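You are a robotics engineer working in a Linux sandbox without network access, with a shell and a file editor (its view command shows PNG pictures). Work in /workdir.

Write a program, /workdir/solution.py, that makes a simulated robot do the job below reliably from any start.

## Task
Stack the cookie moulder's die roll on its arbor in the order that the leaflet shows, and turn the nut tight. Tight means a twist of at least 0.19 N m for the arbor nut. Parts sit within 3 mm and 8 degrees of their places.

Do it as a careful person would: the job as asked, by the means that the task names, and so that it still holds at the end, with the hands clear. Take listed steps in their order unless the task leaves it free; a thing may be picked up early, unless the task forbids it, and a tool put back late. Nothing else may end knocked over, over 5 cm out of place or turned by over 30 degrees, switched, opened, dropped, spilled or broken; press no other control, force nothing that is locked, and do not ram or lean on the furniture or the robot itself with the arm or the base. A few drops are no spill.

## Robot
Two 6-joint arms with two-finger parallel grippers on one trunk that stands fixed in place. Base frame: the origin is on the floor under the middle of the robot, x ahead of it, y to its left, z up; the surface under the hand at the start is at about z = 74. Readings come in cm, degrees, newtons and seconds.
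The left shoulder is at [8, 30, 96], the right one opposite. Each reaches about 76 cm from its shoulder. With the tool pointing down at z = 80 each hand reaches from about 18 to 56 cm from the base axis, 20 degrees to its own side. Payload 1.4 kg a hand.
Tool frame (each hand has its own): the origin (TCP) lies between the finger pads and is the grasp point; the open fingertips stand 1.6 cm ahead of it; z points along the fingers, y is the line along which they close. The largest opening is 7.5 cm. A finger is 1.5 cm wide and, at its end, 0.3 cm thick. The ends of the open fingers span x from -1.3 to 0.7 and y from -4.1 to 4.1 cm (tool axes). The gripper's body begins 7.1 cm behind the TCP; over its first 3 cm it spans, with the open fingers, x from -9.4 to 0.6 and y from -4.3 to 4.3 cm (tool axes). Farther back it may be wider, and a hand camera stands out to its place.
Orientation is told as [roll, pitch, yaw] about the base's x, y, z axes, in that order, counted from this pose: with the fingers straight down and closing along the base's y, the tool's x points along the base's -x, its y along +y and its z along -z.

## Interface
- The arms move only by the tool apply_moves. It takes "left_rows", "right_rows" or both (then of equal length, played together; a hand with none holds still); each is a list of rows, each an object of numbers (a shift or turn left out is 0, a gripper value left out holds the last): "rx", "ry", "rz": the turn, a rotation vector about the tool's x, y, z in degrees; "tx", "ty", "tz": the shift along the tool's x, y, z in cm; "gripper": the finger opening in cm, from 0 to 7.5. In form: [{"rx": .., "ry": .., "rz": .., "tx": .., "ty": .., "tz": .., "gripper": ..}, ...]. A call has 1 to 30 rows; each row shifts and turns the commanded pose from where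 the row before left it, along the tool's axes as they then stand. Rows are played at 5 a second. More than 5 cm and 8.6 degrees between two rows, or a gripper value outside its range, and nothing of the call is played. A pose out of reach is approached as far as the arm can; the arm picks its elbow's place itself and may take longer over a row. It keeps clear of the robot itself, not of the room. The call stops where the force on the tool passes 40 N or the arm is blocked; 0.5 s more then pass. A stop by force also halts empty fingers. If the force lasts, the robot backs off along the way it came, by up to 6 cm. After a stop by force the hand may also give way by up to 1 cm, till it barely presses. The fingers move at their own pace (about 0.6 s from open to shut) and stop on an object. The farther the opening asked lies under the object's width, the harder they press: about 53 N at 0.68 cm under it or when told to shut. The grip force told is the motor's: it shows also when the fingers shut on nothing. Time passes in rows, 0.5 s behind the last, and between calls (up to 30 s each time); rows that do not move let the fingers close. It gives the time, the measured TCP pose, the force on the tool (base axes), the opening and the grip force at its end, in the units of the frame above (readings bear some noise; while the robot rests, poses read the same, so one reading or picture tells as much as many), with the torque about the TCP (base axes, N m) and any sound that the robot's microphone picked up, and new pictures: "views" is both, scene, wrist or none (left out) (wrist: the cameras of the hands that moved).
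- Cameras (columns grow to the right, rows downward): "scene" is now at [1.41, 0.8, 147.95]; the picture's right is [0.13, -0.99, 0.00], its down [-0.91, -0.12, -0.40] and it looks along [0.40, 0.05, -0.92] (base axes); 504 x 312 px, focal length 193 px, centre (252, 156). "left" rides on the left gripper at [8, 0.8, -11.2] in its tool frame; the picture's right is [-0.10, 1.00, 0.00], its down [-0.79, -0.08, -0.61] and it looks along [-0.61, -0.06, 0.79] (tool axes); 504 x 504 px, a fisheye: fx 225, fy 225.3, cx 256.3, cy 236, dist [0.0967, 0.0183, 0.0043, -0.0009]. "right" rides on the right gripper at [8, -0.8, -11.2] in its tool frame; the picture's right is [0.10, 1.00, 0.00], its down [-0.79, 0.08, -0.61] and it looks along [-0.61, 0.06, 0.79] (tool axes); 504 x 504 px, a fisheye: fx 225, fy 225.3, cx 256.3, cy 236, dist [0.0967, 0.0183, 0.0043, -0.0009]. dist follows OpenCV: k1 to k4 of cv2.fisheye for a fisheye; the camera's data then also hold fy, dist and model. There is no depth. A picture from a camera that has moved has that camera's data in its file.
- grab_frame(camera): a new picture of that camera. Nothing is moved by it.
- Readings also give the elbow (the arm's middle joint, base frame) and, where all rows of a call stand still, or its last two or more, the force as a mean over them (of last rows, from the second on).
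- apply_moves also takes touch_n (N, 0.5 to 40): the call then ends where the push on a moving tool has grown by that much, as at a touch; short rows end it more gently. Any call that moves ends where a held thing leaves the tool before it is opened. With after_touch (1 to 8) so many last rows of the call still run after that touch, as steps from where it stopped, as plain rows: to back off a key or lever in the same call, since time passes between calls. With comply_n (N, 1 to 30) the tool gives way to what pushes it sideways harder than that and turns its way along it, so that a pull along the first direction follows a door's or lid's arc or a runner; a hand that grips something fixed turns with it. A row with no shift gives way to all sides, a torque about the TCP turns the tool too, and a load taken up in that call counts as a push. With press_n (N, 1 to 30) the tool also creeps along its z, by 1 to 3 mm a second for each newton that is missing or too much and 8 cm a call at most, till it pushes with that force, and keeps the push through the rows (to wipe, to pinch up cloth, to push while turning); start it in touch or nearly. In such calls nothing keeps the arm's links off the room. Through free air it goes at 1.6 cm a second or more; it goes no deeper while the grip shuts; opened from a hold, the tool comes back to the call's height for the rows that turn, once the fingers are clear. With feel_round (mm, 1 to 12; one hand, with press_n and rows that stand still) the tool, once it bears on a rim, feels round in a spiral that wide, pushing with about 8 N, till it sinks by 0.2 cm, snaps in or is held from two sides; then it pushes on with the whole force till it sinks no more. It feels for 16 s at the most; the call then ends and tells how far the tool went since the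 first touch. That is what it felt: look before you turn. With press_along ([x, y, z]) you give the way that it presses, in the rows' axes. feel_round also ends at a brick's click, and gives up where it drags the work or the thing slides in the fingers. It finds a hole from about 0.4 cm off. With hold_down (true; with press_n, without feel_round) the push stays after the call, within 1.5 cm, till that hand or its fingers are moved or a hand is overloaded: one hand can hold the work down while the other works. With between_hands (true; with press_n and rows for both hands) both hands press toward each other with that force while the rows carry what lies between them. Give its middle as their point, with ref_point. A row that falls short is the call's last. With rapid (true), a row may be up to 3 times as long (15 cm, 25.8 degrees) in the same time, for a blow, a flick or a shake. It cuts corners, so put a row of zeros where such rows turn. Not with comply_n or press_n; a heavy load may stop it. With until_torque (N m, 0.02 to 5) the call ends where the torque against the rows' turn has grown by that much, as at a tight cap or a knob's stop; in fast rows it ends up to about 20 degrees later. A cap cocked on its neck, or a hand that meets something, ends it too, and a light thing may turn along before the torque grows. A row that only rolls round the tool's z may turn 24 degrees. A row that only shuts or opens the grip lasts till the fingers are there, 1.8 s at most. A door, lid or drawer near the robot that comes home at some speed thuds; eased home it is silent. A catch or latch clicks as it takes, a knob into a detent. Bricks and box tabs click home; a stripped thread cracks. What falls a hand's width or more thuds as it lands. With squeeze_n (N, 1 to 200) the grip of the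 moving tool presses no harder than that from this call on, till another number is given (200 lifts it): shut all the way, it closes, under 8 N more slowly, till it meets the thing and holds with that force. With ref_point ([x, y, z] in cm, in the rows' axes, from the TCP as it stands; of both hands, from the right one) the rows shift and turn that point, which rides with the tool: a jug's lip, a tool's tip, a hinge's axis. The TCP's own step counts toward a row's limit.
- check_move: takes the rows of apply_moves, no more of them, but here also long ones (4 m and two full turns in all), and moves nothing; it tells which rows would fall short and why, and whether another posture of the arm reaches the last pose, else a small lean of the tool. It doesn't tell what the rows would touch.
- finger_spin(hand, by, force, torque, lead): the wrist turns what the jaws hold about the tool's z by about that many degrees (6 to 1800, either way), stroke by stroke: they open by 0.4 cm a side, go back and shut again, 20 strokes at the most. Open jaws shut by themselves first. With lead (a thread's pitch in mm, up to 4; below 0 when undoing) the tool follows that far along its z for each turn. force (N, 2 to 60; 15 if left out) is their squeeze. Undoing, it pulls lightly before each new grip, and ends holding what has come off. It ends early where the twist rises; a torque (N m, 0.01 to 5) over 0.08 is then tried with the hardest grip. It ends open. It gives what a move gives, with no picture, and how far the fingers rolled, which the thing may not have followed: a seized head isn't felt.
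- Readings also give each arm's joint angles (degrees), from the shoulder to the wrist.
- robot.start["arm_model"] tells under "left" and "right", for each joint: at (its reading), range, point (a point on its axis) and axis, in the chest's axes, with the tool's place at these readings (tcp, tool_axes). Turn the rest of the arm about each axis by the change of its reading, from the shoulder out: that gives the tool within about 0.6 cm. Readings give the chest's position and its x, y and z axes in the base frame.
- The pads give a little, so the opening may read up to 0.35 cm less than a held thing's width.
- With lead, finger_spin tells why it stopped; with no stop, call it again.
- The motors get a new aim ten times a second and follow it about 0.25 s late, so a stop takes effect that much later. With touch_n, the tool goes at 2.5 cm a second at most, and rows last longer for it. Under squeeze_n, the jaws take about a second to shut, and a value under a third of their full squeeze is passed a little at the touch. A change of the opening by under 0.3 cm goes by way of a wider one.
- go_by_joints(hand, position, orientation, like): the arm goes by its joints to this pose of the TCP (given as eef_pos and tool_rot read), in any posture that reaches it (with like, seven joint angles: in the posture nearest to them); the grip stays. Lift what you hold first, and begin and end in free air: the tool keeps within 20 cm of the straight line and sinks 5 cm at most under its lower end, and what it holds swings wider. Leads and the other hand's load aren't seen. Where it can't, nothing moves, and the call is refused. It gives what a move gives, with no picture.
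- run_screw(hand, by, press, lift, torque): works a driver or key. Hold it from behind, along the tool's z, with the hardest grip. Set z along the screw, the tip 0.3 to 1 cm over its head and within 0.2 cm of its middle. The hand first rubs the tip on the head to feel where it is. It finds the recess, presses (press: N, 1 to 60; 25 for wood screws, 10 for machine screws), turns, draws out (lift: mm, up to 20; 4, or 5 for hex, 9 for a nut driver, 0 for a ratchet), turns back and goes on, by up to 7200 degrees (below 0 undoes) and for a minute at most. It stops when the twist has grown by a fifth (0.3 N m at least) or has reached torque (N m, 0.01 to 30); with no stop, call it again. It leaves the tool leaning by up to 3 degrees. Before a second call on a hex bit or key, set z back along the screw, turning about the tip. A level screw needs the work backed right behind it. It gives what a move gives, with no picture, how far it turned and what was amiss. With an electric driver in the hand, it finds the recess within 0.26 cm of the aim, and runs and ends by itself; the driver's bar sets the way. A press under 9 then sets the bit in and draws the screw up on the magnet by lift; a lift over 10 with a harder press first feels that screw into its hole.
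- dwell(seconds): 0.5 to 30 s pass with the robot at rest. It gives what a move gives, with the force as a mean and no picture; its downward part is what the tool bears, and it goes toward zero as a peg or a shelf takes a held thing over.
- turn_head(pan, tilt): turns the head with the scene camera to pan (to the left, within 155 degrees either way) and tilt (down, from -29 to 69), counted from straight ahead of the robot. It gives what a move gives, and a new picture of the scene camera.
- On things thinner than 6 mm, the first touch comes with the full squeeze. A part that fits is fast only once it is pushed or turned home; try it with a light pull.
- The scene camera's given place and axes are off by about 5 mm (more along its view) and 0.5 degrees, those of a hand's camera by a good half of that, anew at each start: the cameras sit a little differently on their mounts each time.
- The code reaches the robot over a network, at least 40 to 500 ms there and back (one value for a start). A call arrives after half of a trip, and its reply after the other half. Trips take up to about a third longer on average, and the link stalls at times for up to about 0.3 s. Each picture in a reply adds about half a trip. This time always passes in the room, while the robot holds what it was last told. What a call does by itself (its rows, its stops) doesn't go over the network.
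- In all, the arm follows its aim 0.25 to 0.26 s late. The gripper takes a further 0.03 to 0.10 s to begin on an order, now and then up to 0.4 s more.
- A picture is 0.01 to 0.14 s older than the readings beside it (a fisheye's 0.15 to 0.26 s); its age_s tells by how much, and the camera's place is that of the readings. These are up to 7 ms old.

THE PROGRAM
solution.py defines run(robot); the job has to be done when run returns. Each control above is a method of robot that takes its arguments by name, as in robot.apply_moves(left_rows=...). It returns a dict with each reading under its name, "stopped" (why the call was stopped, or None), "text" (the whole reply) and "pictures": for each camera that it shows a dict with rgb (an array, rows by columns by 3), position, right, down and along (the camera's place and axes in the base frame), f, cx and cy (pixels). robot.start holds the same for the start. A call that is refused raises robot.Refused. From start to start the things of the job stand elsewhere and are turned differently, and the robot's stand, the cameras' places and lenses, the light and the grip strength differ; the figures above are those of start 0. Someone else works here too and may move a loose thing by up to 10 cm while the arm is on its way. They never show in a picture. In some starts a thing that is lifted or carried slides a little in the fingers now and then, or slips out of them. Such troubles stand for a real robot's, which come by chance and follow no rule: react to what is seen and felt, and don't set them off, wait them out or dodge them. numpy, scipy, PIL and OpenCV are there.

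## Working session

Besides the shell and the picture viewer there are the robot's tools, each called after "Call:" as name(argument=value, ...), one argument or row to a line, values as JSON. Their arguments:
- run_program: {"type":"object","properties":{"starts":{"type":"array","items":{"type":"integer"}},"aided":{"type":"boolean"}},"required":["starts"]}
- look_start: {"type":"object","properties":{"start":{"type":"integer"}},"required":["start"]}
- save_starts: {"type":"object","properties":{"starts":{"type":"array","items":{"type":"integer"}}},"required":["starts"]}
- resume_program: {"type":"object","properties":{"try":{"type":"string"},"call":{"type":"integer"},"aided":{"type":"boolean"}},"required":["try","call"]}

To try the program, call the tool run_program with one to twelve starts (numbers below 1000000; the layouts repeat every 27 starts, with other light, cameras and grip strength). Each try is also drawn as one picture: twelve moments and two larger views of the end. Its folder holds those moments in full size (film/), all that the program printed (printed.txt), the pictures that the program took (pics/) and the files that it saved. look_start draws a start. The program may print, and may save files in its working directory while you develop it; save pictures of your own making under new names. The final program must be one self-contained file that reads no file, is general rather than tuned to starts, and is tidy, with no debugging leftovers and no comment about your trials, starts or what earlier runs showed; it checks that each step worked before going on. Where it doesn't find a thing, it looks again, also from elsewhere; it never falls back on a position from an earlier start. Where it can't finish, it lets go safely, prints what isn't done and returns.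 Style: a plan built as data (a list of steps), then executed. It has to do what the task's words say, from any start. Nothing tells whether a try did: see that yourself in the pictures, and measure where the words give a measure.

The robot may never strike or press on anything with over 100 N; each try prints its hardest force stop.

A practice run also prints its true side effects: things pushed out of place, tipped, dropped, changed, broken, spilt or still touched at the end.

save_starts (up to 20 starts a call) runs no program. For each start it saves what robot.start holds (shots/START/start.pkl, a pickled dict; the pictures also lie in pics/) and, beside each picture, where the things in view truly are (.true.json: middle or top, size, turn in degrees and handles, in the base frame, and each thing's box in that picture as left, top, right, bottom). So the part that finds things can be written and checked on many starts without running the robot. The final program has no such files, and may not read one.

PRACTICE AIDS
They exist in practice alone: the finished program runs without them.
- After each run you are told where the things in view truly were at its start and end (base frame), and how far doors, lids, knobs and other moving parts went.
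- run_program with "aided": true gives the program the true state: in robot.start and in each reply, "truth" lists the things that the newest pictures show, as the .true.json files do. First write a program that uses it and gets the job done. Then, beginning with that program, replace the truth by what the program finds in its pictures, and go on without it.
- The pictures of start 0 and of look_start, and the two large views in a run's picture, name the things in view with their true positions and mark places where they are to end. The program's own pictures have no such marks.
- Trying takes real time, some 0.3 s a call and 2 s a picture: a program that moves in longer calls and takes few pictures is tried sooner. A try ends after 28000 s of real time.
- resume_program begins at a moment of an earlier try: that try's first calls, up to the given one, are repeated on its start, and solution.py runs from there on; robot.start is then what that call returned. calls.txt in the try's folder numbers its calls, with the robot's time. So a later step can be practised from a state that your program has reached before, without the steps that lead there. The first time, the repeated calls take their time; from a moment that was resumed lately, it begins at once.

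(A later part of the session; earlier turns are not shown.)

View /workdir/runs/040_start3003/film.png

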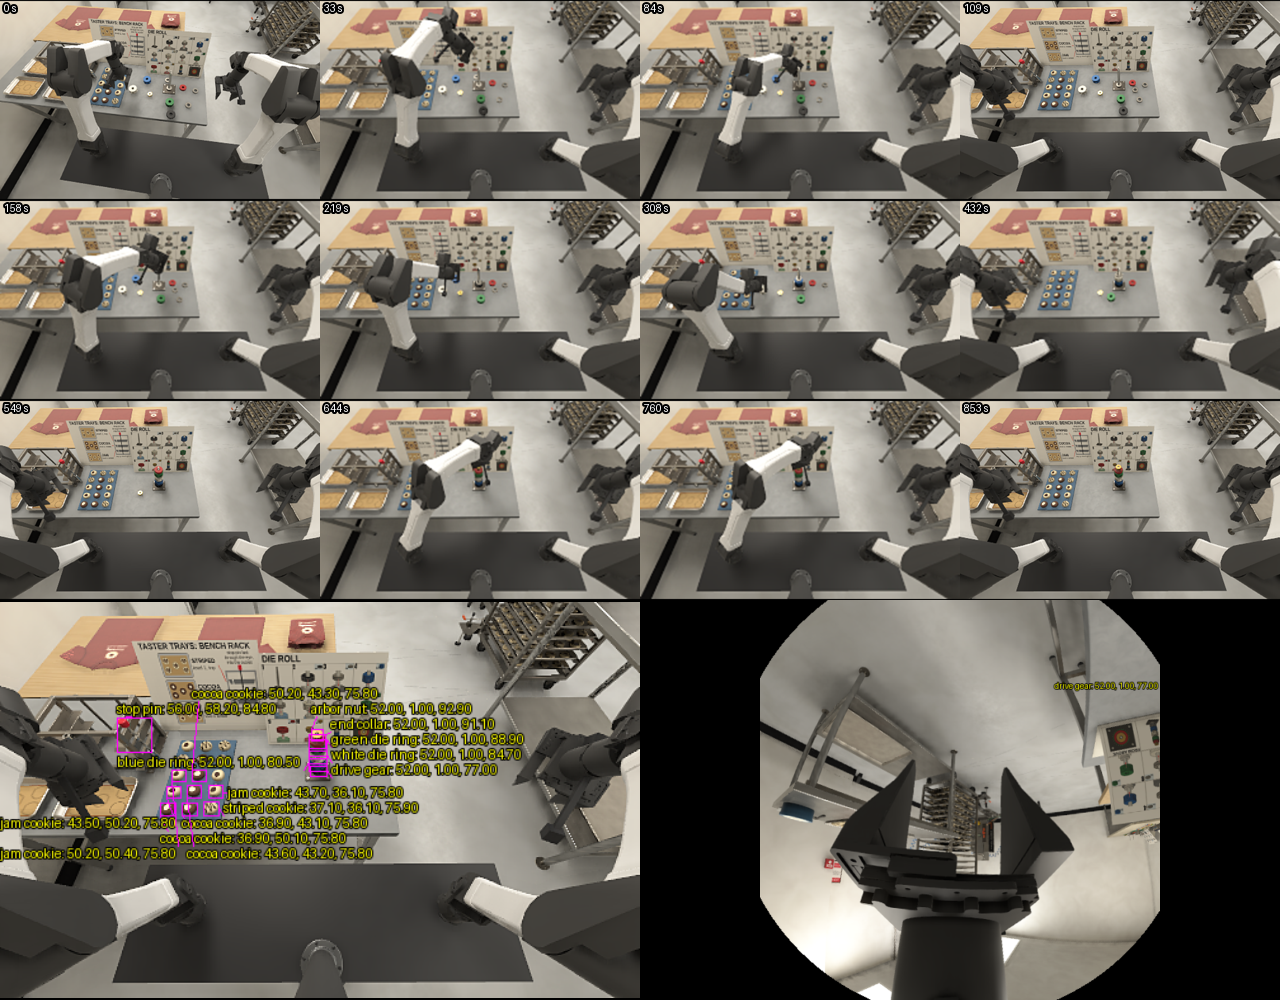

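```bash
cd /workdir && ls runs/040_start3003 runs/040_start3003/film | head -40; wc -l runs/040_start3003/calls.txt; sed -n '255,402p' runs/040_start3003/calls.txt | cut -c1-150 | head -90
```

```text
runs/040_start3003:
calls.txt
film
film.png
pics
printed.txt
solution.py

runs/040_start3003/film:
00_0s.png
01_33s.png
02_84s.png
03_109s.png
04_158s.png
05_219s.png
06_308s.png
07_432s.png
08_549s.png
09_644s.png
10_760s.png
11_853s.png
402 runs/040_start3003/calls.txt
255 481.3 s apply_moves
256 482.6 s apply_moves
257 483.9 s apply_moves
258 485.1 s apply_moves
259 486.4 s apply_moves
260 487.5 s apply_moves
261 489.3 s apply_moves
262 490.2 s apply_moves
263 497.3 s apply_moves
264 498.4 s apply_moves
265 499.8 s apply_moves
266 506.3 s apply_moves
267 508.0 s apply_moves
268 508.9 s apply_moves
269 510.6 s apply_moves
270 511.4 s apply_moves
271 513.0 s apply_moves
272 513.9 s apply_moves
273 515.6 s apply_moves
274 517.5 s apply_moves
275 522.0 s apply_moves
276 522.9 s apply_moves
277 525.2 s apply_moves
278 526.1 s apply_moves
279 527.7 s apply_moves
280 528.6 s apply_moves
281 529.5 s apply_moves
282 530.4 s apply_moves
283 531.3 s apply_moves
284 533.0 s apply_moves
285 534.1 s apply_moves
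286 535.1 s apply_moves
287 536.2 s apply_moves
288 537.7 s apply_moves
289 539.2 s apply_moves
290 540.0 s apply_moves
291 546.8 s apply_moves
292 548.1 s apply_moves
293 549.2 s turn_head
294 556.8 s apply_moves
295 557.9 s apply_moves
296 558.7 s apply_moves
297 562.8 s apply_moves
298 563.7 s apply_moves
299 570.2 s apply_moves
300 571.0 s apply_moves
301 573.9 s apply_moves
302 578.8 s apply_moves
303 579.7 s apply_moves
304 581.2 s apply_moves
305 582.1 s apply_moves
306 583.7 s apply_moves
307 584.6 s apply_moves
308 586.2 s apply_moves
309 588.1 s apply_moves
310 593.1 s apply_moves
311 594.0 s apply_moves
312 595.6 s apply_moves
313 596.5 s apply_moves
314 597.4 s apply_moves
315 598.3 s apply_moves
316 599.1 s apply_moves
317 600.0 s apply_moves
318 600.9 s apply_moves
319 603.0 s apply_moves
320 605.2 s apply_moves
321 606.3 s apply_moves
322 608.6 s apply_moves
323 609.8 s apply_moves
324 610.7 s apply_moves
325 612.9 s apply_moves
326 613.7 s apply_moves
327 615.2 s apply_moves
328 617.5 s apply_moves
329 618.3 s apply_moves
330 620.3 s apply_moves
331 621.3 s apply_moves
332 623.7 s apply_moves
333 625.7 s apply_moves
334 626.6 s go_by_joints
335 628.1 s apply_moves
336 632.6 s apply_moves
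337 633.4 s apply_moves
338 634.8 s apply_moves
339 637.1 s apply_moves
340 638.0 s apply_moves
341 639.9 s apply_moves
342 640.8 s apply_moves
343 641.6 s apply_moves
344 644.1 s apply_moves
```

Call:
run_program(
  starts=[3105,3106,3107,3108,3110,3112,3114,3116,3118,3120,3122,3124],
)

```text
start 3105: the program ran to its end; ended at 642 s after 314 calls; force stops 0; side effects: none; picture: runs/041_start3105/film.png
truly, at the start (base frame, cm): drive gear middle [38.3, -2.3, 74.8], turned -16.0 degrees; spacer middle [34.6, -32.6, 74.6], turned 158.0 degrees; blue die ring middle [31.3, 9.9, 75.5], turned -172.0 degrees; spacer middle [32.6, -13.4, 74.6], turned -168.0 degrees; white die ring middle [43.3, 12.1, 75.5], turned 67.0 degrees; spacer middle [46.1, 2.3, 74.6], turned -102.0 degrees; green die ring middle [54.1, 7.7, 75.5], turned 57.0 degrees; end collar middle [27.5, -4.9, 74.7], turned -168.0 degrees; arbor nut middle [56.8, -15.3, 75.0], turned -145.0 degrees; cocoa cookie middle [38.6, 28.2, 75.8], turned -169.0 degrees; jam cookie middle [38.5, 35.2, 75.8], turned 31.0 degrees; cocoa cookie middle [45.2, 28.3, 75.8], turned 31.0 degrees; cocoa cookie middle [31.9, 28.1, 75.8], turned -147.0 degrees; jam cookie middle [45.2, 35.4, 75.8], turned -73.0 degrees; cookie board middle [45.0, 28.2, 74.5], turned -90.0 degrees; cocoa cookie middle [31.9, 35.1, 75.8], turned 87.0 degrees
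truly, at the end (base frame, cm): drive gear middle [47.0, -14.0, 77.0], turned -30.0 degrees; spacer middle [46.9, -14.0, 82.6], turned -173.0 degrees; blue die ring middle [47.0, -14.0, 80.5], turned 150.0 degrees; spacer middle [47.0, -14.1, 78.4], turned -174.0 degrees; white die ring middle [47.0, -14.0, 84.7], turned 29.0 degrees; spacer middle [47.0, -14.1, 86.8], turned -122.0 degrees; green die ring middle [47.0, -14.0, 88.9], turned 27.0 degrees; end collar middle [47.1, -14.0, 91.1], turned 159.0 degrees; arbor nut middle [47.0, -14.0, 92.9], turned 169.0 degrees; stop pin middle [51.0, 43.2, 84.8], turned 180.0 degrees; cocoa cookie middle [31.9, 35.1, 75.8], turned 87.0 degrees; jam cookie middle [38.5, 35.2, 75.8], turned 31.0 degrees; cocoa cookie middle [31.9, 28.1, 75.8], turned -147.0 degrees; cocoa cookie middle [38.6, 28.2, 75.8], turned -169.0 degrees; jam cookie middle [45.2, 35.4, 75.8], turned -73.0 degrees; striped cookie middle [32.1, 21.1, 75.9], turned 115.0 degrees
The die roll is stacked and its nut is tight.

start 3106: the program ran to its end; ended at 648 s after 322 calls; force stops 0; side effects: none; picture: runs/041_start3106/film.png
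truly, at the start (base frame, cm): drive gear middle [36.9, 5.5, 74.8], turned -56.0 degrees; spacer middle [26.2, 3.5, 74.6], turned 146.0 degrees; blue die ring middle [57.6, 24.4, 75.5], turned 99.0 degrees; spacer middle [50.9, -9.2, 74.6], turned 36.0 degrees; white die ring middle [31.6, 14.8, 75.5], turned -174.0 degrees; spacer middle [34.5, -17.0, 74.6], turned -76.0 degrees; green die ring middle [41.6, 16.8, 75.5], turned 64.0 degrees; end collar middle [33.1, -5.3, 74.7], turned -86.0 degrees; arbor nut middle [27.9, -14.0, 75.0], turned -111.0 degrees; jam cookie middle [38.7, 36.1, 75.8], turned -78.0 degrees; jam cookie middle [44.8, 36.1, 75.8], turned -39.0 degrees; striped cookie middle [32.1, 36.1, 75.9], turned 115.0 degrees; cocoa cookie middle [38.6, 43.2, 75.8], turned -169.0 degrees; striped cookie middle [51.4, 36.2, 75.9], turned 71.0 degrees; cocoa cookie middle [45.2, 43.3, 75.8], turned 31.0 degrees; cocoa cookie middle [31.9, 43.1, 75.8], turned -147.0 degrees
truly, at the end (base frame, cm): drive gear middle [47.0, 1.0, 77.0], turned -30.0 degrees; spacer middle [47.0, 1.0, 82.6], turned -179.0 degrees; blue die ring middle [47.0, 1.0, 80.5], turned 90.0 degrees; spacer middle [47.0, 1.0, 86.8], turned 46.0 degrees; white die ring middle [47.0, 1.0, 84.7], turned -150.0 degrees; green die ring middle [47.0, 1.0, 88.9], turned 30.0 degrees; end collar middle [47.0, 1.0, 91.1], turned -95.0 degrees; arbor nut middle [47.0, 1.0, 92.9], turned -76.0 degrees; cocoa cookie middle [31.9, 43.1, 75.8], turned -147.0 degrees; cocoa cookie middle [31.9, 50.1, 75.8], turned 87.0 degrees; striped cookie middle [32.1, 36.1, 75.9], turned 115.0 degrees; cocoa cookie middle [38.6, 43.2, 75.8], turned -169.0 degrees; jam cookie middle [38.5, 50.2, 75.8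], turned 31.0 degrees; stop pin middle [51.0, 58.2, 84.8], turned 180.0 degrees; jam cookie middle [38.7, 36.1, 75.8], turned -78.0 degrees; cocoa cookie middle [45.2, 43.3, 75.8], turned 31.0 degrees
put on the part of panel 2: the drive gear is not where it was
The die roll is stacked and its nut is tight.

start 3107: the program ran to its end; ended at 706 s after 302 calls; force stops 0; side effects: none; picture: runs/041_start3107/film.png
truly, at the start (base frame, cm): drive gear middle [40.7, 18.4, 74.8], turned -166.0 degrees; spacer middle [42.0, -4.6, 74.6], turned 30.0 degrees; blue die ring middle [51.9, 18.5, 75.5], turned 131.0 degrees; spacer middle [34.3, -13.5, 74.6], turned 0.0 degrees; white die ring middle [31.7, 9.9, 75.5], turned 85.0 degrees; spacer middle [55.9, -13.8, 74.6], turned 179.0 degrees; green die ring middle [43.2, 27.7, 75.5], turned 77.0 degrees; end collar middle [31.0, -1.5, 74.7], turned -29.0 degrees; arbor nut middle [27.5, -9.2, 75.0], turned 18.0 degrees; jam cookie middle [38.7, 41.1, 75.8], turned -78.0 degrees; jam cookie middle [44.8, 41.1, 75.8], turned -39.0 degrees; striped cookie middle [32.1, 41.1, 75.9], turned 115.0 degrees; striped cookie middle [51.4, 41.2, 75.9], turned 71.0 degrees; cocoa cookie middle [38.6, 48.2, 75.8], turned -169.0 degrees; cocoa cookie middle [45.2, 48.3, 75.8], turned 31.0 degrees; cocoa cookie middle [31.9, 48.1, 75.8], turned -147.0 degrees
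truly, at the end (base frame, cm): drive gear middle [47.0, 6.0, 77.0], turned 150.0 degrees; blue die ring middle [47.0, 6.0, 80.5], turned 90.0 degrees; white die ring middle [47.0, 6.0, 84.7], turned 89.0 degrees; spacer middle [47.0, 6.0, 86.8], turned -150.0 degrees; green die ring middle [47.0, 6.0, 88.9], turned 30.0 degrees; end collar middle [47.0, 6.0, 91.1], turned 12.0 degrees; arbor nut middle [47.0, 6.0, 92.9], turned 53.0 degrees; striped cookie middle [32.1, 41.1, 75.9], turned 115.0 degrees; cocoa cookie middle [31.9, 48.1, 75.8], turned -147.0 degrees; cocoa cookie middle [31.9, 55.1, 75.8], turned 87.0 degrees; cocoa cookie middle [38.6, 48.2, 75.8], turned -169.0 degrees; jam cookie middle [38.7, 41.1, 75.8], turned -78.0 degrees; jam cookie middle [38.5, 55.2, 75.8], turned 31.0 degrees; jam cookie middle [44.8, 41.1, 75.8], turned -39.0 degrees; cocoa cookie middle [45.2, 48.3, 75.8], turned 31.0 degrees; stop pin middle [51.0, 63.2, 84.8], turned 180.0 degrees
The die roll is stacked and its nut is tight.

start 3108: the program ran to its end; ended at 677 s after 328 calls; force stops 0; side effects: none; picture: runs/041_start3108/film.png
truly, at the start (base frame, cm): drive gear middle [32.2, 29.1, 74.8], turned -90.0 degrees; spacer middle [26.4, -2.0, 74.6], turned -4.0 degrees; blue die ring middle [50.3, 15.1, 75.5], turned 26.0 degrees; spacer middle [48.5, -6.2, 74.6], turned 127.0 degrees; white die ring middle [30.6, 14.5, 75.5], turned 35.0 degrees; spacer middle [52.9, -15.4, 74.6], turned -104.0 degrees; green die ring middle [40.6, 14.7, 75.5], turned 141.0 degrees; end collar middle [30.9, -14.6, 74.7], turned 66.0 degrees; arbor nut middle [38.0, -1.2, 75.0], turned 76.0 degrees; jam cookie middle [38.7, 41.1, 75.8],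 turned -78.0 degrees; jam cookie middle [44.8, 41.1, 75.8], turned -39.0 degrees; striped cookie middle [32.1, 41.1, 75.9], turned 115.0 degrees; striped cookie middle [51.4, 41.2, 75.9], turned 71.0 degrees; cocoa cookie middle [38.6, 48.2, 75.8], turned -169.0 degrees; cocoa cookie middle [45.2, 48.3, 75.8], turned 31.0 degrees; cookie board middle [45.0, 48.2, 74.5], turned -90.0 degrees
truly, at the end (base frame, cm): drive gear middle [47.0, 6.0, 77.0], turned -150.0 degrees; blue die ring middle [47.0, 6.0, 80.5], turned 30.0 degrees; white die ring middle [47.0, 6.0, 84.7], turned 30.0 degrees; spacer middle [47.0, 6.1, 86.8], turned -101.0 degrees; green die ring middle [47.0, 6.0, 88.9], turned 153.0 degrees; end collar middle [47.1, 6.0, 91.1], turned 96.0 degrees; arbor nut middle [47.0, 6.0, 92.9], turned 77.0 degrees; striped cookie middle [32.1, 41.1, 75.9], turned 115.0 degrees; cocoa cookie middle [31.9, 48.1, 75.8], turned -147.0 degrees; jam cookie middle [38.7, 41.1, 75.8], turned -78.0 degrees; cocoa cookie middle [38.6, 48.2, 75.8], turned -169.0 degrees; cocoa cookie middle [31.9, 55.1, 75.8], turned 87.0 degrees; jam cookie middle [38.5, 55.2, 75.8], turned 31.0 degrees; jam cookie middle [44.8, 41.1, 75.8], turned -39.0 degrees; cocoa cookie middle [45.2, 48.3, 75.8], turned 31.0 degrees; stop pin middle [51.0, 63.2, 84.8], turned 180.0 degrees
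put on the part of panel 7: the right arm was stopped: stopped in row 6 (right hand): the held thing left the tool; the commanded pose is now the measured one
The die roll is stacked and its nut is tight.

start 3110: the program ran to its end; ended at 782 s after 363 calls; force stops 0; side effects: none; picture: runs/041_start3110/film.png
truly, at the start (base frame, cm): drive gear middle [42.3, 0.5, 74.8], turned 145.0 degrees; spacer middle [34.4, -14.2, 74.6], turned 170.0 degrees; blue die ring middle [51.4, 15.9, 75.5], turned 150.0 degrees; spacer middle [43.4, 22.3, 74.6], turned -74.0 degrees; white die ring middle [37.7, 13.7, 75.5], turned 174.0 degrees; spacer middle [57.9, -18.9, 74.6], turned -88.0 degrees; green die ring middle [33.5, 2.3, 75.5], turned 110.0 degrees; end collar middle [44.1, -9.3, 74.7], turned 180.0 degrees; arbor nut middle [59.2, -3.9, 75.0], turned 117.0 degrees; striped cookie middle [37.1, 36.1, 75.9], turned 115.0 degrees; jam cookie middle [43.7, 36.1, 75.8], turned -78.0 degrees; jam cookie middle [49.8, 36.1, 75.8], turned -39.0 degrees; cocoa cookie middle [36.9, 43.1, 75.8], turned -147.0 degrees; cocoa cookie middle [43.6, 43.2, 75.8], turned -169.0 degrees; cocoa cookie middle [50.2, 43.3, 75.8], turned 31.0 degrees; striped cookie middle [56.4, 36.2, 75.9], turned 71.0 degrees
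truly, at the end (base frame, cm): drive gear middle [52.0, 1.0, 77.0], turned 149.0 degrees; spacer middle [52.0, 1.0, 78.4], turned -166.0 degrees; blue die ring middle [52.0, 1.0, 80.5], turned 150.0 degrees; spacer middle [52.0, 1.0, 82.6], turned -89.0 degrees; white die ring middle [52.0, 1.0, 84.7], turned 152.0 degrees; spacer middle [52.0, 0.9, 86.8], turned -70.0 degrees; green die ring middle [52.0, 1.0, 88.9], turned 93.0 degrees; end collar middle [52.0, 1.0, 91.1], turned -180.0 degrees; arbor nut middle [52.0, 1.0, 92.9], turned 73.0 degrees; cocoa cookie middle [36.9, 43.1, 75.8], turned -147.0 degrees; cocoa cookie middle [36.9, 50.1, 75.8], turned 87.0 degrees; striped cookie middle [37.1, 36.1, 75.9], turned 115.0 degrees; cocoa cookie middle [43.6, 43.2, 75.8], turned -169.0 degrees; jam cookie middle [43.5, 50.2, 75.8], turned 31.0 degrees; jam cookie middle [43.7, 36.1, 75.8], turned -78.0 degrees; stop pin middle [56.0, 58.2, 84.8], turned 180.0 degrees
The die roll is stacked and its nut is tight.

start 3112: the program ran to its end; ended at 605 s after 308 calls; force stops 0; side effects: none; picture: runs/041_start3112/film.png
truly, at the start (base frame, cm): drive gear middle [39.2, 12.1, 74.8], turned 98.0 degrees; spacer middle [43.2, -14.6, 74.6], turned -178.0 degrees; blue die ring middle [33.1, -4.6, 75.5], turned 40.0 degrees; spacer middle [35.4, -21.6, 74.6], turned -67.0 degrees; white die ring middle [51.5, 14.6, 75.5], turned 116.0 degrees; spacer middle [55.8, -25.8, 74.6], turned 98.0 degrees; green die ring middle [38.7, 20.9, 75.5], turned -175.0 degrees; end collar middle [46.7, -21.4, 74.7], turned -105.0 degrees; arbor nut middle [27.7, -14.3, 75.0], turned -7.0 degrees; jam cookie middle [38.7, 31.1, 75.8],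 turned -78.0 degrees; jam cookie middle [44.8, 31.1, 75.8], turned -39.0 degrees; striped cookie middle [32.1, 31.1, 75.9], turned 115.0 degrees; cocoa cookie middle [38.6, 38.2, 75.8], turned -169.0 degrees; cocoa cookie middle [45.2, 38.3, 75.8], turned 31.0 degrees; cookie board middle [45.0, 38.2, 74.5], turned -90.0 degrees; cocoa cookie middle [31.9, 38.1, 75.8], turned -147.0 degrees
truly, at the end (base frame, cm): drive gear middle [47.0, -4.0, 77.0], turned 90.0 degrees; spacer middle [47.0, -3.9, 86.8], turned -126.0 degrees; blue die ring middle [47.0, -4.0, 80.5], turned 29.0 degrees; spacer middle [47.0, -4.1, 82.6], turned -56.0 degrees; white die ring middle [47.0, -4.0, 84.7], turned 88.0 degrees; spacer middle [47.0, -3.9, 78.4], turned 127.0 degrees; green die ring middle [47.0, -4.0, 88.9], turned 149.0 degrees; end collar middle [46.9, -4.0, 91.1], turned -84.0 degrees; arbor nut middle [47.0, -4.0, 92.9], turned -43.0 degrees; cocoa cookie middle [31.9, 45.1, 75.8], turned 87.0 degrees; cocoa cookie middle [31.9, 38.1, 75.8], turned -147.0 degrees; stop pin middle [51.0, 53.2, 84.8], turned 180.0 degrees; jam cookie middle [38.5, 45.2, 75.8], turned 31.0 degrees; cocoa cookie middle [38.6, 38.2, 75.8], turned -169.0 degrees; striped cookie middle [32.1, 31.1, 75.9], turned 115.0 degrees; jam cookie middle [38.7, 31.1, 75.8], turned -78.0 degrees
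The die roll is stacked and its nut is tight.

start 3114: the program ran to its end; ended at 689 s after 308 calls; force stops 1, the hardest at 40 N; side effects: none; picture: runs/041_start3114/film.png
truly, at the start (base frame, cm): drive gear middle [29.6, -4.5, 74.8], turned 101.0 degrees; spacer middle [36.7, -13.6, 74.6], turned 139.0 degrees; blue die ring middle [29.2, 21.6, 75.5], turned -6.0 degrees; spacer middle [49.5, 13.3, 74.6], turned 102.0 degrees; white die ring middle [44.3, 25.9, 75.5], turned 26.0 degrees; spacer middle [49.7, -6.3, 74.6], turned 174.0 degrees; green die ring middle [30.2, 7.1, 75.5], turned -18.0 degrees; end collar middle [42.0, -4.0, 74.7], turned 117.0 degrees; arbor nut middle [37.7, 11.0, 75.0], turned 161.0 degrees; jam cookie middle [38.7, 41.1, 75.8], turned -78.0 degrees; jam cookie middle [44.8, 41.1, 75.8], turned -39.0 degrees; striped cookie middle [32.1, 41.1, 75.9], turned 115.0 degrees; striped cookie middle [51.4, 41.2, 75.9], turned 71.0 degrees; cocoa cookie middle [38.6, 48.2, 75.8], turned -169.0 degrees; cocoa cookie middle [45.2, 48.3, 75.8], turned 31.0 degrees; cookie board middle [45.0, 48.2, 74.5], turned -90.0 degrees
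truly, at the end (base frame, cm): drive gear middle [47.0, 6.0, 77.0], turned 150.0 degrees; blue die ring middle [47.0, 6.0, 80.5], turned 31.0 degrees; white die ring middle [47.0, 6.0, 84.7], turned 30.0 degrees; green die ring middle [47.0, 6.0, 88.9], turned -31.0 degrees; end collar middle [47.0, 6.0, 91.1], turned 122.0 degrees; arbor nut middle [47.0, 6.0, 92.9], turned 160.0 degrees; striped cookie middle [32.1, 41.1, 75.9], turned 115.0 degrees; cocoa cookie middle [31.9, 48.1, 75.8], turned -147.0 degrees; jam cookie middle [38.7, 41.1, 75.8], turned -78.0 degrees; cocoa cookie middle [31.9, 55.1, 75.8], turned 87.0 degrees; cocoa cookie middle [38.6, 48.2, 75.8], turned -169.0 degrees; jam cookie middle [38.5, 55.2, 75.8], turned 31.0 degrees; jam cookie middle [44.8, 41.1, 75.8], turned -39.0 degrees; cocoa cookie middle [45.2, 48.3, 75.8], turned 31.0 degrees; cookie board middle [45.0, 48.2, 74.5], turned -90.0 degrees; stop pin middle [51.0, 63.2, 84.8], turned 180.0 degrees
put on the part of panel 7: the left arm was stopped: stopped in row 11 (left hand): the held thing left the tool; the commanded pose is now the measured one
put on the part of panel 10: the left arm was stopped: stopped in row 13 (left hand): the force on the tool passed its limit at 40 N (the readings are from after the stop); the commanded pose is now the measured one
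The die roll is stacked and its nut is tight.

start 3116: the program ran to its end; ended at 672 s after 348 calls; force stops 0; side effects: none; picture: runs/041_start3116/film.png
truly, at the start (base frame, cm): drive gear middle [38.2, 3.7, 74.8], turned 120.0 degrees; spacer middle [63.2, -23.5, 74.6], turned 180.0 degrees; blue die ring middle [44.3, 13.8, 75.5], turned -180.0 degrees; spacer middle [44.8, -21.4, 74.6], turned -53.0 degrees; white die ring middle [49.7, 1.1, 75.5], turned 20.0 degrees; spacer middle [52.2, -23.0, 74.6], turned -130.0 degrees; green die ring middle [47.9, -11.1, 75.5], turned -109.0 degrees; end collar middle [38.6, -9.6, 74.7], turned -55.0 degrees; arbor nut middle [51.7, -29.7, 75.0], turned 162.0 degrees; cocoa cookie middle [41.9, 33.1, 75.8], turned -147.0 degrees; striped cookie middle [42.1, 26.1, 75.9], turned 115.0 degrees; cocoa cookie middle [48.6, 33.2, 75.8], turned -169.0 degrees; jam cookie middle [48.7, 26.1, 75.8], turned -78.0 degrees; cocoa cookie middle [41.9, 40.1, 75.8], turned 87.0 degrees; jam cookie middle [48.5, 40.2, 75.8], turned 31.0 degrees; jam cookie middle [54.8, 26.1, 75.8], turned -39.0 degrees
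truly, at the end (base frame, cm): drive gear middle [57.0, -9.0, 77.0], turned 90.0 degrees; spacer middle [57.0, -9.0, 82.6], turned -161.0 degrees; blue die ring middle [57.0, -9.0, 80.5], turned 151.0 degrees; spacer middle [57.0, -9.0, 78.4], turned -44.0 degrees; white die ring middle [57.0, -9.0, 84.7], turned 31.0 degrees; spacer middle [57.0, -9.0, 86.8], turned -174.0 degrees; green die ring middle [57.0, -9.0, 88.9], turned -90.0 degrees; end collar middle [57.1, -9.0, 91.1], turned -66.0 degrees; arbor nut middle [57.0, -9.0, 92.9], turned -179.0 degrees; cocoa cookie middle [41.9, 40.1, 75.8], turned 87.0 degrees; cocoa cookie middle [41.9, 33.1, 75.8], turned -147.0 degrees; jam cookie middle [48.5, 40.2, 75.8], turned 31.0 degrees; stop pin middle [61.0, 48.2, 84.8], turned 180.0 degrees; striped cookie middle [42.1, 26.1, 75.9], turned 115.0 degrees; cocoa cookie middle [48.6, 33.2, 75.8], turned -169.0 degrees; jam cookie middle [55.2, 40.4, 75.8], turned -73.0 degrees
The die roll is stacked and its nut is tight.

start 3118: the program ran to its end; ended at 652 s after 300 calls; force stops 0; side effects: none; picture: runs/041_start3118/film.png
truly, at the start (base frame, cm): drive gear middle [29.6, 30.0, 74.8], turned 124.0 degrees; spacer middle [49.8, 0.7, 74.6], turned 2.0 degrees; blue die ring middle [51.4, 34.7, 75.5], turned -71.0 degrees; spacer middle [34.9, 2.7, 74.6], turned 20.0 degrees; white die ring middle [45.2, 22.5, 75.5], turned 52.0 degrees; spacer middle [35.9, 10.4, 74.6], turned -95.0 degrees; green die ring middle [40.1, 37.2, 75.5], turned 112.0 degrees; end collar middle [51.0, -6.8, 74.7], turned -173.0 degrees; arbor nut middle [37.3, 27.1, 75.0], turned -166.0 degrees; jam cookie middle [38.7, 46.1, 75.8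], turned -78.0 degrees; jam cookie middle [44.8, 46.1, 75.8], turned -39.0 degrees; striped cookie middle [32.1, 46.1, 75.9], turned 115.0 degrees; striped cookie middle [51.4, 46.2, 75.9], turned 71.0 degrees; cocoa cookie middle [38.6, 53.2, 75.8], turned -169.0 degrees; cocoa cookie middle [45.2, 53.3, 75.8], turned 31.0 degrees; striped cookie middle [58.1, 46.2, 75.9], turned 136.0 degrees
truly, at the end (base frame, cm): drive gear middle [47.0, 11.0, 77.0], turned 90.0 degrees; blue die ring middle [47.0, 11.0, 80.5], turned -89.0 degrees; white die ring middle [47.0, 11.0, 84.7], turned 89.0 degrees; green die ring middle [47.0, 11.0, 88.9], turned 91.0 degrees; end collar middle [47.1, 11.0, 91.1], turned -159.0 degrees; arbor nut middle [47.0, 11.0, 92.9], turned 170.0 degrees; striped cookie middle [32.1, 46.1, 75.9], turned 115.0 degrees; cocoa cookie middle [31.9, 53.1, 75.8], turned -147.0 degrees; jam cookie middle [38.7, 46.1, 75.8], turned -78.0 degrees; cocoa cookie middle [38.6, 53.2, 75.8], turned -169.0 degrees; cocoa cookie middle [31.9, 60.1, 75.8], turned 87.0 degrees; jam cookie middle [44.8, 46.1, 75.8], turned -39.0 degrees; jam cookie middle [38.5, 60.2, 75.8], turned 31.0 degrees; cocoa cookie middle [45.2, 53.3, 75.8], turned 31.0 degrees; cookie board middle [45.0, 53.2, 74.5], turned -90.0 degrees; stop pin middle [51.0, 68.2, 84.8], turned 180.0 degrees
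put on the part of panel 2: the left arm was stopped: stopped in row 6 (left hand): the held thing left the tool; the commanded pose is now the measured one
The die roll is stacked and its nut is tight.

start 3120: the program ran to its end; ended at 591 s after 303 calls; force stops 0; side effects: none; picture: runs/041_start3120/film.png
truly, at the start (base frame, cm): drive gear middle [32.2, 18.8, 74.8], turned -22.0 degrees; spacer middle [32.1, -13.7, 74.6], turned -70.0 degrees; blue die ring middle [52.8, 14.2, 75.5], turned 140.0 degrees; spacer middle [44.6, -11.0, 74.6], turned -115.0 degrees; white die ring middle [36.3, 7.9, 75.5], turned -15.0 degrees; spacer middle [37.4, -3.8, 74.6], turned 22.0 degrees; green die ring middle [41.7, 22.3, 75.5], turned 49.0 degrees; end collar middle [29.6, -2.8, 74.7], turned -77.0 degrees; arbor nut middle [28.9, -22.2, 75.0], turned 103.0 degrees; jam cookie middle [38.7, 36.1, 75.8], turned -78.0 degrees; jam cookie middle [44.8, 36.1, 75.8], turned -39.0 degrees; striped cookie middle [32.1, 36.1, 75.9], turned 115.0 degrees; striped cookie middle [51.4, 36.2, 75.9], turned 71.0 degrees; cocoa cookie middle [38.6, 43.2, 75.8], turned -169.0 degrees; cocoa cookie middle [45.2, 43.3, 75.8], turned 31.0 degrees; cocoa cookie middle [31.9, 43.1, 75.8], turned -147.0 degrees
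truly, at the end (base frame, cm): drive gear middle [47.0, 1.0, 77.0], turned -30.0 degrees; spacer middle [47.0, 1.0, 82.6], turned -49.0 degrees; blue die ring middle [47.0, 1.0, 80.5], turned 89.0 degrees; white die ring middle [47.0, 1.0, 84.7], turned -30.0 degrees; spacer middle [47.0, 1.0, 86.8], turned 13.0 degrees; green die ring middle [47.0, 1.0, 88.9], turned 30.0 degrees; end collar middle [47.0, 1.0, 91.1], turned -52.0 degrees; arbor nut middle [47.0, 1.0, 92.9], turned 131.0 degrees; cocoa cookie middle [31.9, 43.1, 75.8], turned -147.0 degrees; cocoa cookie middle [31.9, 50.1, 75.8], turned 87.0 degrees; striped cookie middle [32.1, 36.1, 75.9], turned 115.0 degrees; cocoa cookie middle [38.6, 43.2, 75.8], turned -169.0 degrees; jam cookie middle [38.5, 50.2, 75.8], turned 31.0 degrees; stop pin middle [51.0, 58.2, 84.8], turned 180.0 degrees; jam cookie middle [38.7, 36.1, 75.8], turned -78.0 degrees; cocoa cookie middle [45.2, 43.3, 75.8], turned 31.0 degrees
The die roll is stacked and its nut is tight.

start 3122: the program ran to its end; ended at 586 s after 285 calls; force stops 0; side effects: none; picture: runs/041_start3122/film.png
truly, at the start (base frame, cm): drive gear middle [36.2, 17.3, 74.8], turned 24.0 degrees; spacer middle [42.8, -8.2, 74.6], turned -146.0 degrees; blue die ring middle [54.3, 31.6, 75.5], turned 152.0 degrees; spacer middle [54.3, 13.7, 74.6], turned 102.0 degrees; white die ring middle [31.8, 7.4, 75.5], turned 118.0 degrees; spacer middle [32.2, -4.4, 74.6], turned -82.0 degrees; green die ring middle [34.3, 26.3, 75.5], turned 83.0 degrees; end collar middle [52.3, -9.4, 74.7], turned 33.0 degrees; arbor nut middle [31.2, -11.2, 75.0], turned -3.0 degrees; jam cookie middle [38.7, 41.1, 75.8], turned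 -78.0 degrees; jam cookie middle [44.8, 41.1, 75.8], turned -39.0 degrees; striped cookie middle [32.1, 41.1, 75.9], turned 115.0 degrees; striped cookie middle [51.4, 41.2, 75.9], turned 71.0 degrees; cocoa cookie middle [38.6, 48.2, 75.8], turned -169.0 degrees; cocoa cookie middle [45.2, 48.3, 75.8], turned 31.0 degrees; cocoa cookie middle [31.9, 48.1, 75.8], turned -147.0 degrees
truly, at the end (base frame, cm): drive gear middle [47.0, 6.0, 77.0], turned 30.0 degrees; blue die ring middle [47.0, 6.0, 80.5], turned 89.0 degrees; spacer middle [47.1, 6.0, 86.8], turned 97.0 degrees; white die ring middle [47.0, 6.0, 84.7], turned 148.0 degrees; green die ring middle [47.0, 6.0, 88.9], turned 89.0 degrees; end collar middle [47.1, 6.0, 91.1], turned 43.0 degrees; arbor nut middle [47.0, 6.0, 92.9], turned 20.0 degrees; striped cookie middle [32.1, 41.1, 75.9], turned 115.0 degrees; cocoa cookie middle [31.9, 48.1, 75.8], turned -147.0 degrees; cocoa cookie middle [31.9, 55.1, 75.8], turned 87.0 degrees; jam cookie middle [38.7, 41.1, 75.8], turned -78.0 degrees; cocoa cookie middle [38.6, 48.2, 75.8], turned -169.0 degrees; jam cookie middle [38.5, 55.2, 75.8], turned 31.0 degrees; jam cookie middle [44.8, 41.1, 75.8], turned -39.0 degrees; cocoa cookie middle [45.2, 48.3, 75.8], turned 31.0 degrees; stop pin middle [51.0, 63.2, 84.8], turned 180.0 degrees
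The die roll is stacked and its nut is tight.

start 3124: the program ran to its end; ended at 607 s after 316 calls; force stops 0; side effects: none; picture: runs/041_start3124/film.png
truly, at the start (base frame, cm): drive gear middle [30.7, 16.1, 74.8], turned 20.0 degrees; spacer middle [39.9, -9.7, 74.6], turned 149.0 degrees; blue die ring middle [31.7, 1.3, 75.5], turned -59.0 degrees; spacer middle [42.2, 5.2, 74.6], turned 92.0 degrees; white die ring middle [39.7, 21.3, 75.5], turned -158.0 degrees; spacer middle [43.7, -19.5, 74.6], turned -127.0 degrees; green die ring middle [50.4, 10.9, 75.5], turned -68.0 degrees; end collar middle [31.4, -22.8, 74.7], turned 120.0 degrees; arbor nut middle [50.8, -24.0, 75.0], turned 139.0 degrees; jam cookie middle [38.7, 31.1, 75.8], turned -78.0 degrees; jam cookie middle [44.8, 31.1, 75.8], turned -39.0 degrees; striped cookie middle [32.1, 31.1, 75.9], turned 115.0 degrees; cocoa cookie middle [38.6, 38.2, 75.8], turned -169.0 degrees; cocoa cookie middle [45.2, 38.3, 75.8], turned 31.0 degrees; cookie board middle [45.0, 38.2, 74.5], turned -90.0 degrees; cocoa cookie middle [31.9, 38.1, 75.8], turned -147.0 degrees
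truly, at the end (base frame, cm): drive gear middle [47.0, -4.0, 77.0], turned -30.0 degrees; spacer middle [46.9, -4.0, 82.6], turned 150.0 degrees; blue die ring middle [47.0, -4.0, 80.5], turned -90.0 degrees; spacer middle [47.0, -4.0, 86.8], turned 82.0 degrees; white die ring middle [47.0, -4.0, 84.7], turned 150.0 degrees; spacer middle [47.0, -4.0, 78.4], turned -106.0 degrees; green die ring middle [47.0, -4.0, 88.9], turned -89.0 degrees; end collar middle [47.0, -3.9, 91.1], turned 101.0 degrees; arbor nut middle [47.0, -4.0, 92.9], turned 148.0 degrees; cocoa cookie middle [31.9, 45.1, 75.8], turned 87.0 degrees; cocoa cookie middle [31.9, 38.1, 75.8], turned -147.0 degrees; stop pin middle [51.0, 53.2, 84.8], turned 180.0 degrees; jam cookie middle [38.5, 45.2, 75.8], turned 31.0 degrees; cocoa cookie middle [38.6, 38.2, 75.8], turned -169.0 degrees; striped cookie middle [32.1, 31.1, 75.9], turned 115.0 degrees; jam cookie middle [38.7, 31.1, 75.8], turned -78.0 degrees
The die roll is stacked and its nut is tight.
```

View /workdir/runs/041_start3114/film.png

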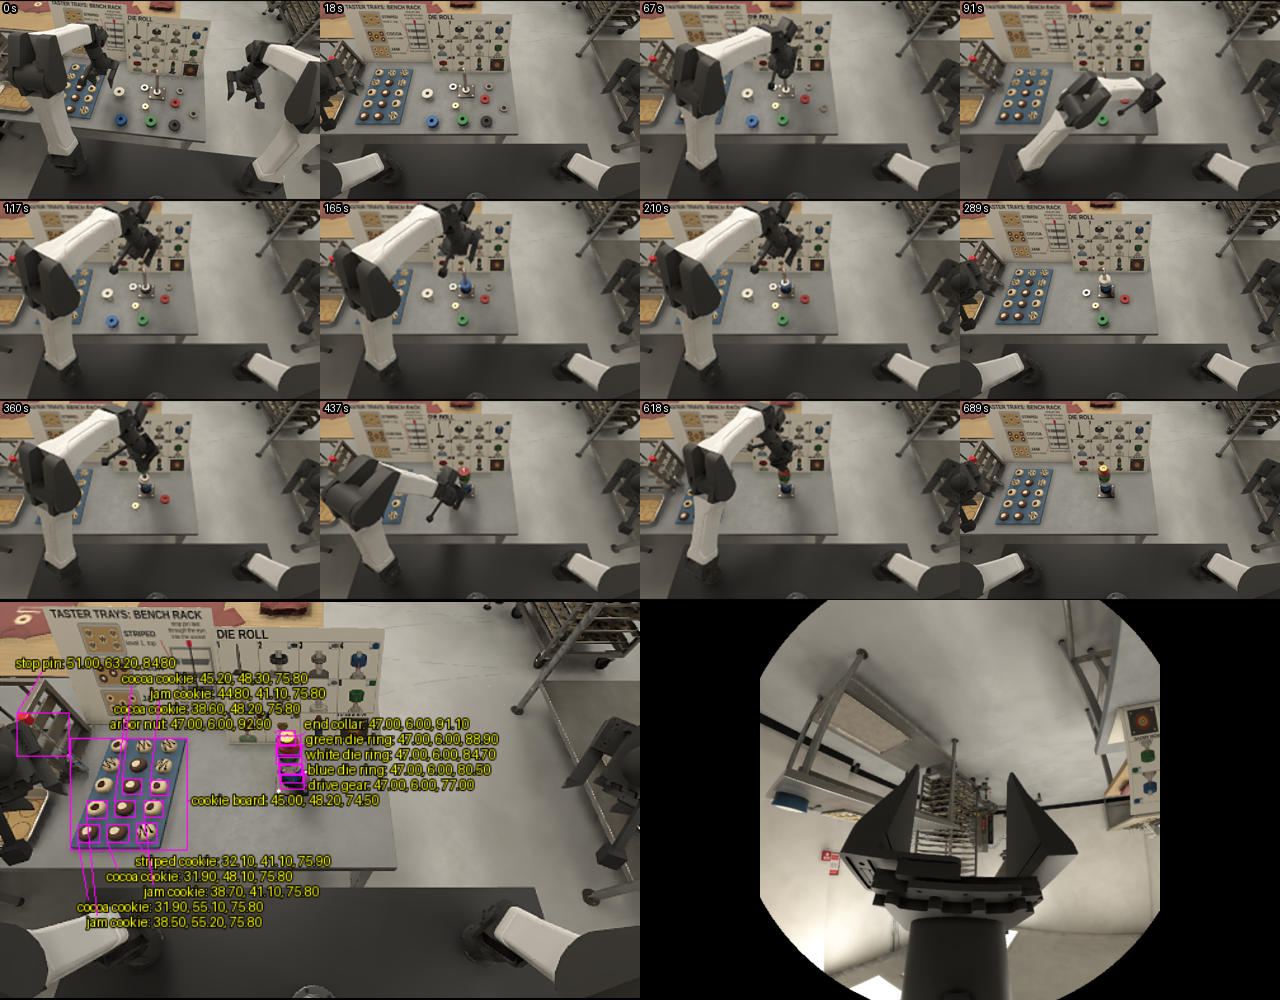

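```bash
cd /workdir && grep -n "go_by_joints\|turn_head" runs/041_start3114/calls.txt; sed -n '225,262p' runs/041_start3114/calls.txt | tr '\n' ';'; ls runs/041_start3114/pics | grep png | tail -12 | tr '\n' ' '; cat dev/harness.py | head -70; cat dev/resume.py
```

```text
1:1 1.1 s go_by_joints
4:4 7.9 s go_by_joints
7:7 14.0 s turn_head
8:8 18.4 s turn_head
153:153 278.5 s go_by_joints
157:157 289.3 s turn_head
227:227 414.2 s turn_head
250:250 461.4 s go_by_joints
225 406.6 s apply_moves;226 413.0 s apply_moves;227 414.2 s turn_head;228 421.2 s apply_moves;229 422.2 s apply_moves;230 426.7 s apply_moves;231 427.7 s apply_moves;232 430.4 s apply_moves;233 434.0 s apply_moves;234 435.1 s apply_moves;235 436.6 s apply_moves;236 437.6 s apply_moves;237 439.3 s apply_moves;238 440.3 s apply_moves;239 441.8 s apply_moves;240 443.7 s apply_moves;241 447.8 s apply_moves;242 448.7 s apply_moves;243 450.8 s apply_moves;244 451.7 s apply_moves;245 452.8 s apply_moves;246 453.7 s apply_moves;247 454.6 s apply_moves;248 456.8 s apply_moves;249 460.4 s apply_moves;250 461.4 s go_by_joints;251 462.6 s apply_moves;252 469.2 s apply_moves;253 470.6 s apply_moves;254 471.6 s apply_moves;255 473.2 s apply_moves;256 474.2 s apply_moves;257 475.6 s apply_moves;258 477.8 s apply_moves;259 478.7 s apply_moves;260 480.7 s apply_moves;261 483.7 s apply_moves;262 490.4 s apply_moves;253_left.png 262_left.png 264_scene.png 266_left.png 268_left.png 271_left.png 274_left.png 280_left.png 293_left.png 295_left.png 298_left.png 352_left.png 

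# ======== development harness
import pickle as _pk, builtins as _bi, traceback as _tb, time as _time
np.set_printoptions(suppress=True, linewidth=200, precision=2)
LOG, TRACE = [], []
class Tap:
    def __init__(s, robot): s._r = robot; s.start = robot.start; s.Refused = robot.Refused; s.n = 0; s.last = robot.start; s.truth = robot.start.get('truth')
    def __getattr__(s, name):
        f = getattr(s._r, name)
        def g(**k):
            r = f(**k); s.n += 1
            if 't' in r: s.last = r
            if r.get('truth'): s.truth = r['truth']
            LOG.append(('call', s.n, name, {a: b for a, b in k.items() if 'rows' not in a}, dict(r)))
            odd = [l for l in r['text'].splitlines() if l and not l.startswith(('t:', 'left_', 'right_', 'chest', 'head', 'left joints', 'right joints', 'truth'))]
            if r.get('stopped') or odd: say('NOTE', r.get('stopped'), str(odd)[:300])
            return r
        return g
TAP = None
def say(*a):
    TRACE.append(' '.join(['#%d %.0fs' % (TAP.n, TAP.last['t'])] + [('%.2f' % x if isinstance(x, (float, np.floating)) else str(x)) for x in a]))
def print(*a):
    say('PRINT', *a); _bi.print(TRACE[-1].replace('PRINT ', '')[:160])
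_fp, _fa, _fs, _cp = fit_part, fit_arbor, fit_stacked, choose_parts
def fit_part(picture, part, expected, offsets, unlikely, doubt, wall=1.0):
    f = _fp(picture, part, expected, offsets, unlikely, doubt, wall)
    LOG.append(('part', TAP.n, picture.pose, picture.clear.astype(bool), part.name, expected, f))
    say('  fit', part.name, f.found, 'd', f.pose[:3, 3] - expected[:3, 3], turn_of(f.pose @ inverse(expected)).round(1))
    return f
def fit_stacked(picture, arbor, stack):
    f = _fs(picture, arbor, stack)
    LOG.append(('part', TAP.n, picture.pose, picture.clear.astype(bool), stack[-1].name, arbor, f))
    say('  SEAT', stack[-1].name, f.found, 'dh', (inverse(arbor) @ f.pose)[2, 3] - seat(stack[:-1]))
    return f
def fit_arbor(picture, expected, stack, rough):
    f = _fa(picture, expected, stack, rough)
    LOG.append(('arbor', TAP.n, picture.pose, picture.clear.astype(bool), [p.name for p in stack], expected, f))
    say('  fit arbor', rough, f.found, 'tip d', carry(f.pose, STUD_TOP * Z) - carry(expected, STUD_TOP * Z), turn_of(f.pose @ inverse(expected)).round(1))
    return f
def choose_parts(s, w):
    c = _cp(s, w); say('SURVEY', *['%s %.2f %s' % (t.part.name[:5], t.score, t.pose[:2, 3].round(1)) for t in c]); return c
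def save():
    out = []
    for e in LOG:
        if e[0] in ('part', 'arbor'): e = (*e[:3], np.packbits(e[3]), *e[4:6], tuple(e[6]))
        elif e[0] == 'call':
            r = dict(e[4]); r['pictures'] = {c: {a: (cv2.imencode('.png', b)[1] if a == 'rgb' else b) for a, b in p.items()} for c, p in r.get('pictures', {}).items()}
            e = (*e[:4], r)
        out.append(e)
    _pk.dump(out, open('log.pkl', 'wb')); open('trace.txt', 'w').write('\n'.join(TRACE) + '\n')
def _wrap(cls, name, before=None, after=None):
    f = getattr(cls, name)
    def g(self, *a, **k):
        n = TAP.n
        if before: before(self, *a, **k)
        r = f(self, *a, **k)
        if after: after(self, n, r, *a, **k)
        return r
    setattr(cls, name, g)
for _n in ('glide', 'settle'):
    _wrap(Arm, _n, after=lambda s, n, r, goal, *a, _n=_n, **k: say(' ', _n, TAP.n - n, goal[:3, 3].round(1), 'err', s.tool[:3, 3] - goal[:3, 3], turn_of(s.tool @ inverse(goal)).round(1), 'F', s.force, 'w', s.opening))
_wrap(Arm, 'follow', after=lambda s, n, r, path, **k: 'opening' in k and say('  stroke', k['opening'], 'err', s.tool[:3, 3] - s.tool_at(path[-1])[:3, 3], turn_of(s.tool @ inverse(s.tool_at(path[-1]))).round(1), 'F', s.force, 'T', s.torque, 'w', s.opening))
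_wrap(Arm, 'sweep', after=lambda s, n, r, way: say('  sweep', s.side, len(way), s.tool[:3, 3].round(1), 'err', s.tool[:3, 3] - s.tool_at(way[-1])[:3, 3], 'F', s.force, 'w', s.opening))
_wrap(Arm, 'grip', after=lambda s, n, r, o, **k: say('  grip', float(o), s.opening, TAP.last[s.side + '_finger_force'], 'F', s.force))
_wrap(Job, 'pick', before=lambda s, g: say('PICK', g.thing.part.name, g.thing.pose[:2, 3], g.arm.side, 'cost', g.cost, 'az', g.azimuth, 'tilt', g.tilt, g.opening))
_wrap(Job, 'set_down', before=lambda s, a: say('SET DOWN'))
_wrap(Job, 'recover', before=lambda s, **k: say('RECOVER', k))
def _hovered(s, n, r, arm):
    part, grip = arm.load; mine = s.held_at(arm, grip)[:3, 3]; eye = unit((inverse(s.bench.arbor) @ arm.tool @ arm.mount)[:3, 3] * [1, 1, 0] - mine * [1, 1, 0])
# usage: resume.py RUNDIR STEP [script] : builds solution.py with the job's state at the first try of that step; prints the call number
import sys,pickle,base64,glob
L=pickle.load(open(f'/workdir/runs/{sys.argv[1]}/log.pkl','rb'))
st=[e for e in L if e[0]=='state' and e[2]==int(sys.argv[2])][0]
src=''.join(open(f).read() for f in sorted(glob.glob('/workdir/src/*.py')))+open('/workdir/dev/harness.py').read()
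src+=f"import base64\nSTATE = _pk.loads(base64.b64decode({base64.b64encode(pickle.dumps(st[3]))!r}))\nJob.__init__ = restore\nPLAN = PLAN[{st[2]}:]\n"
if len(sys.argv)>3: src+=open(f'/workdir/dev/{sys.argv[3]}.py').read()
open('/workdir/solution.py','w').write(src); compile(src,'s','exec'); print('resume at call',st[1])
```

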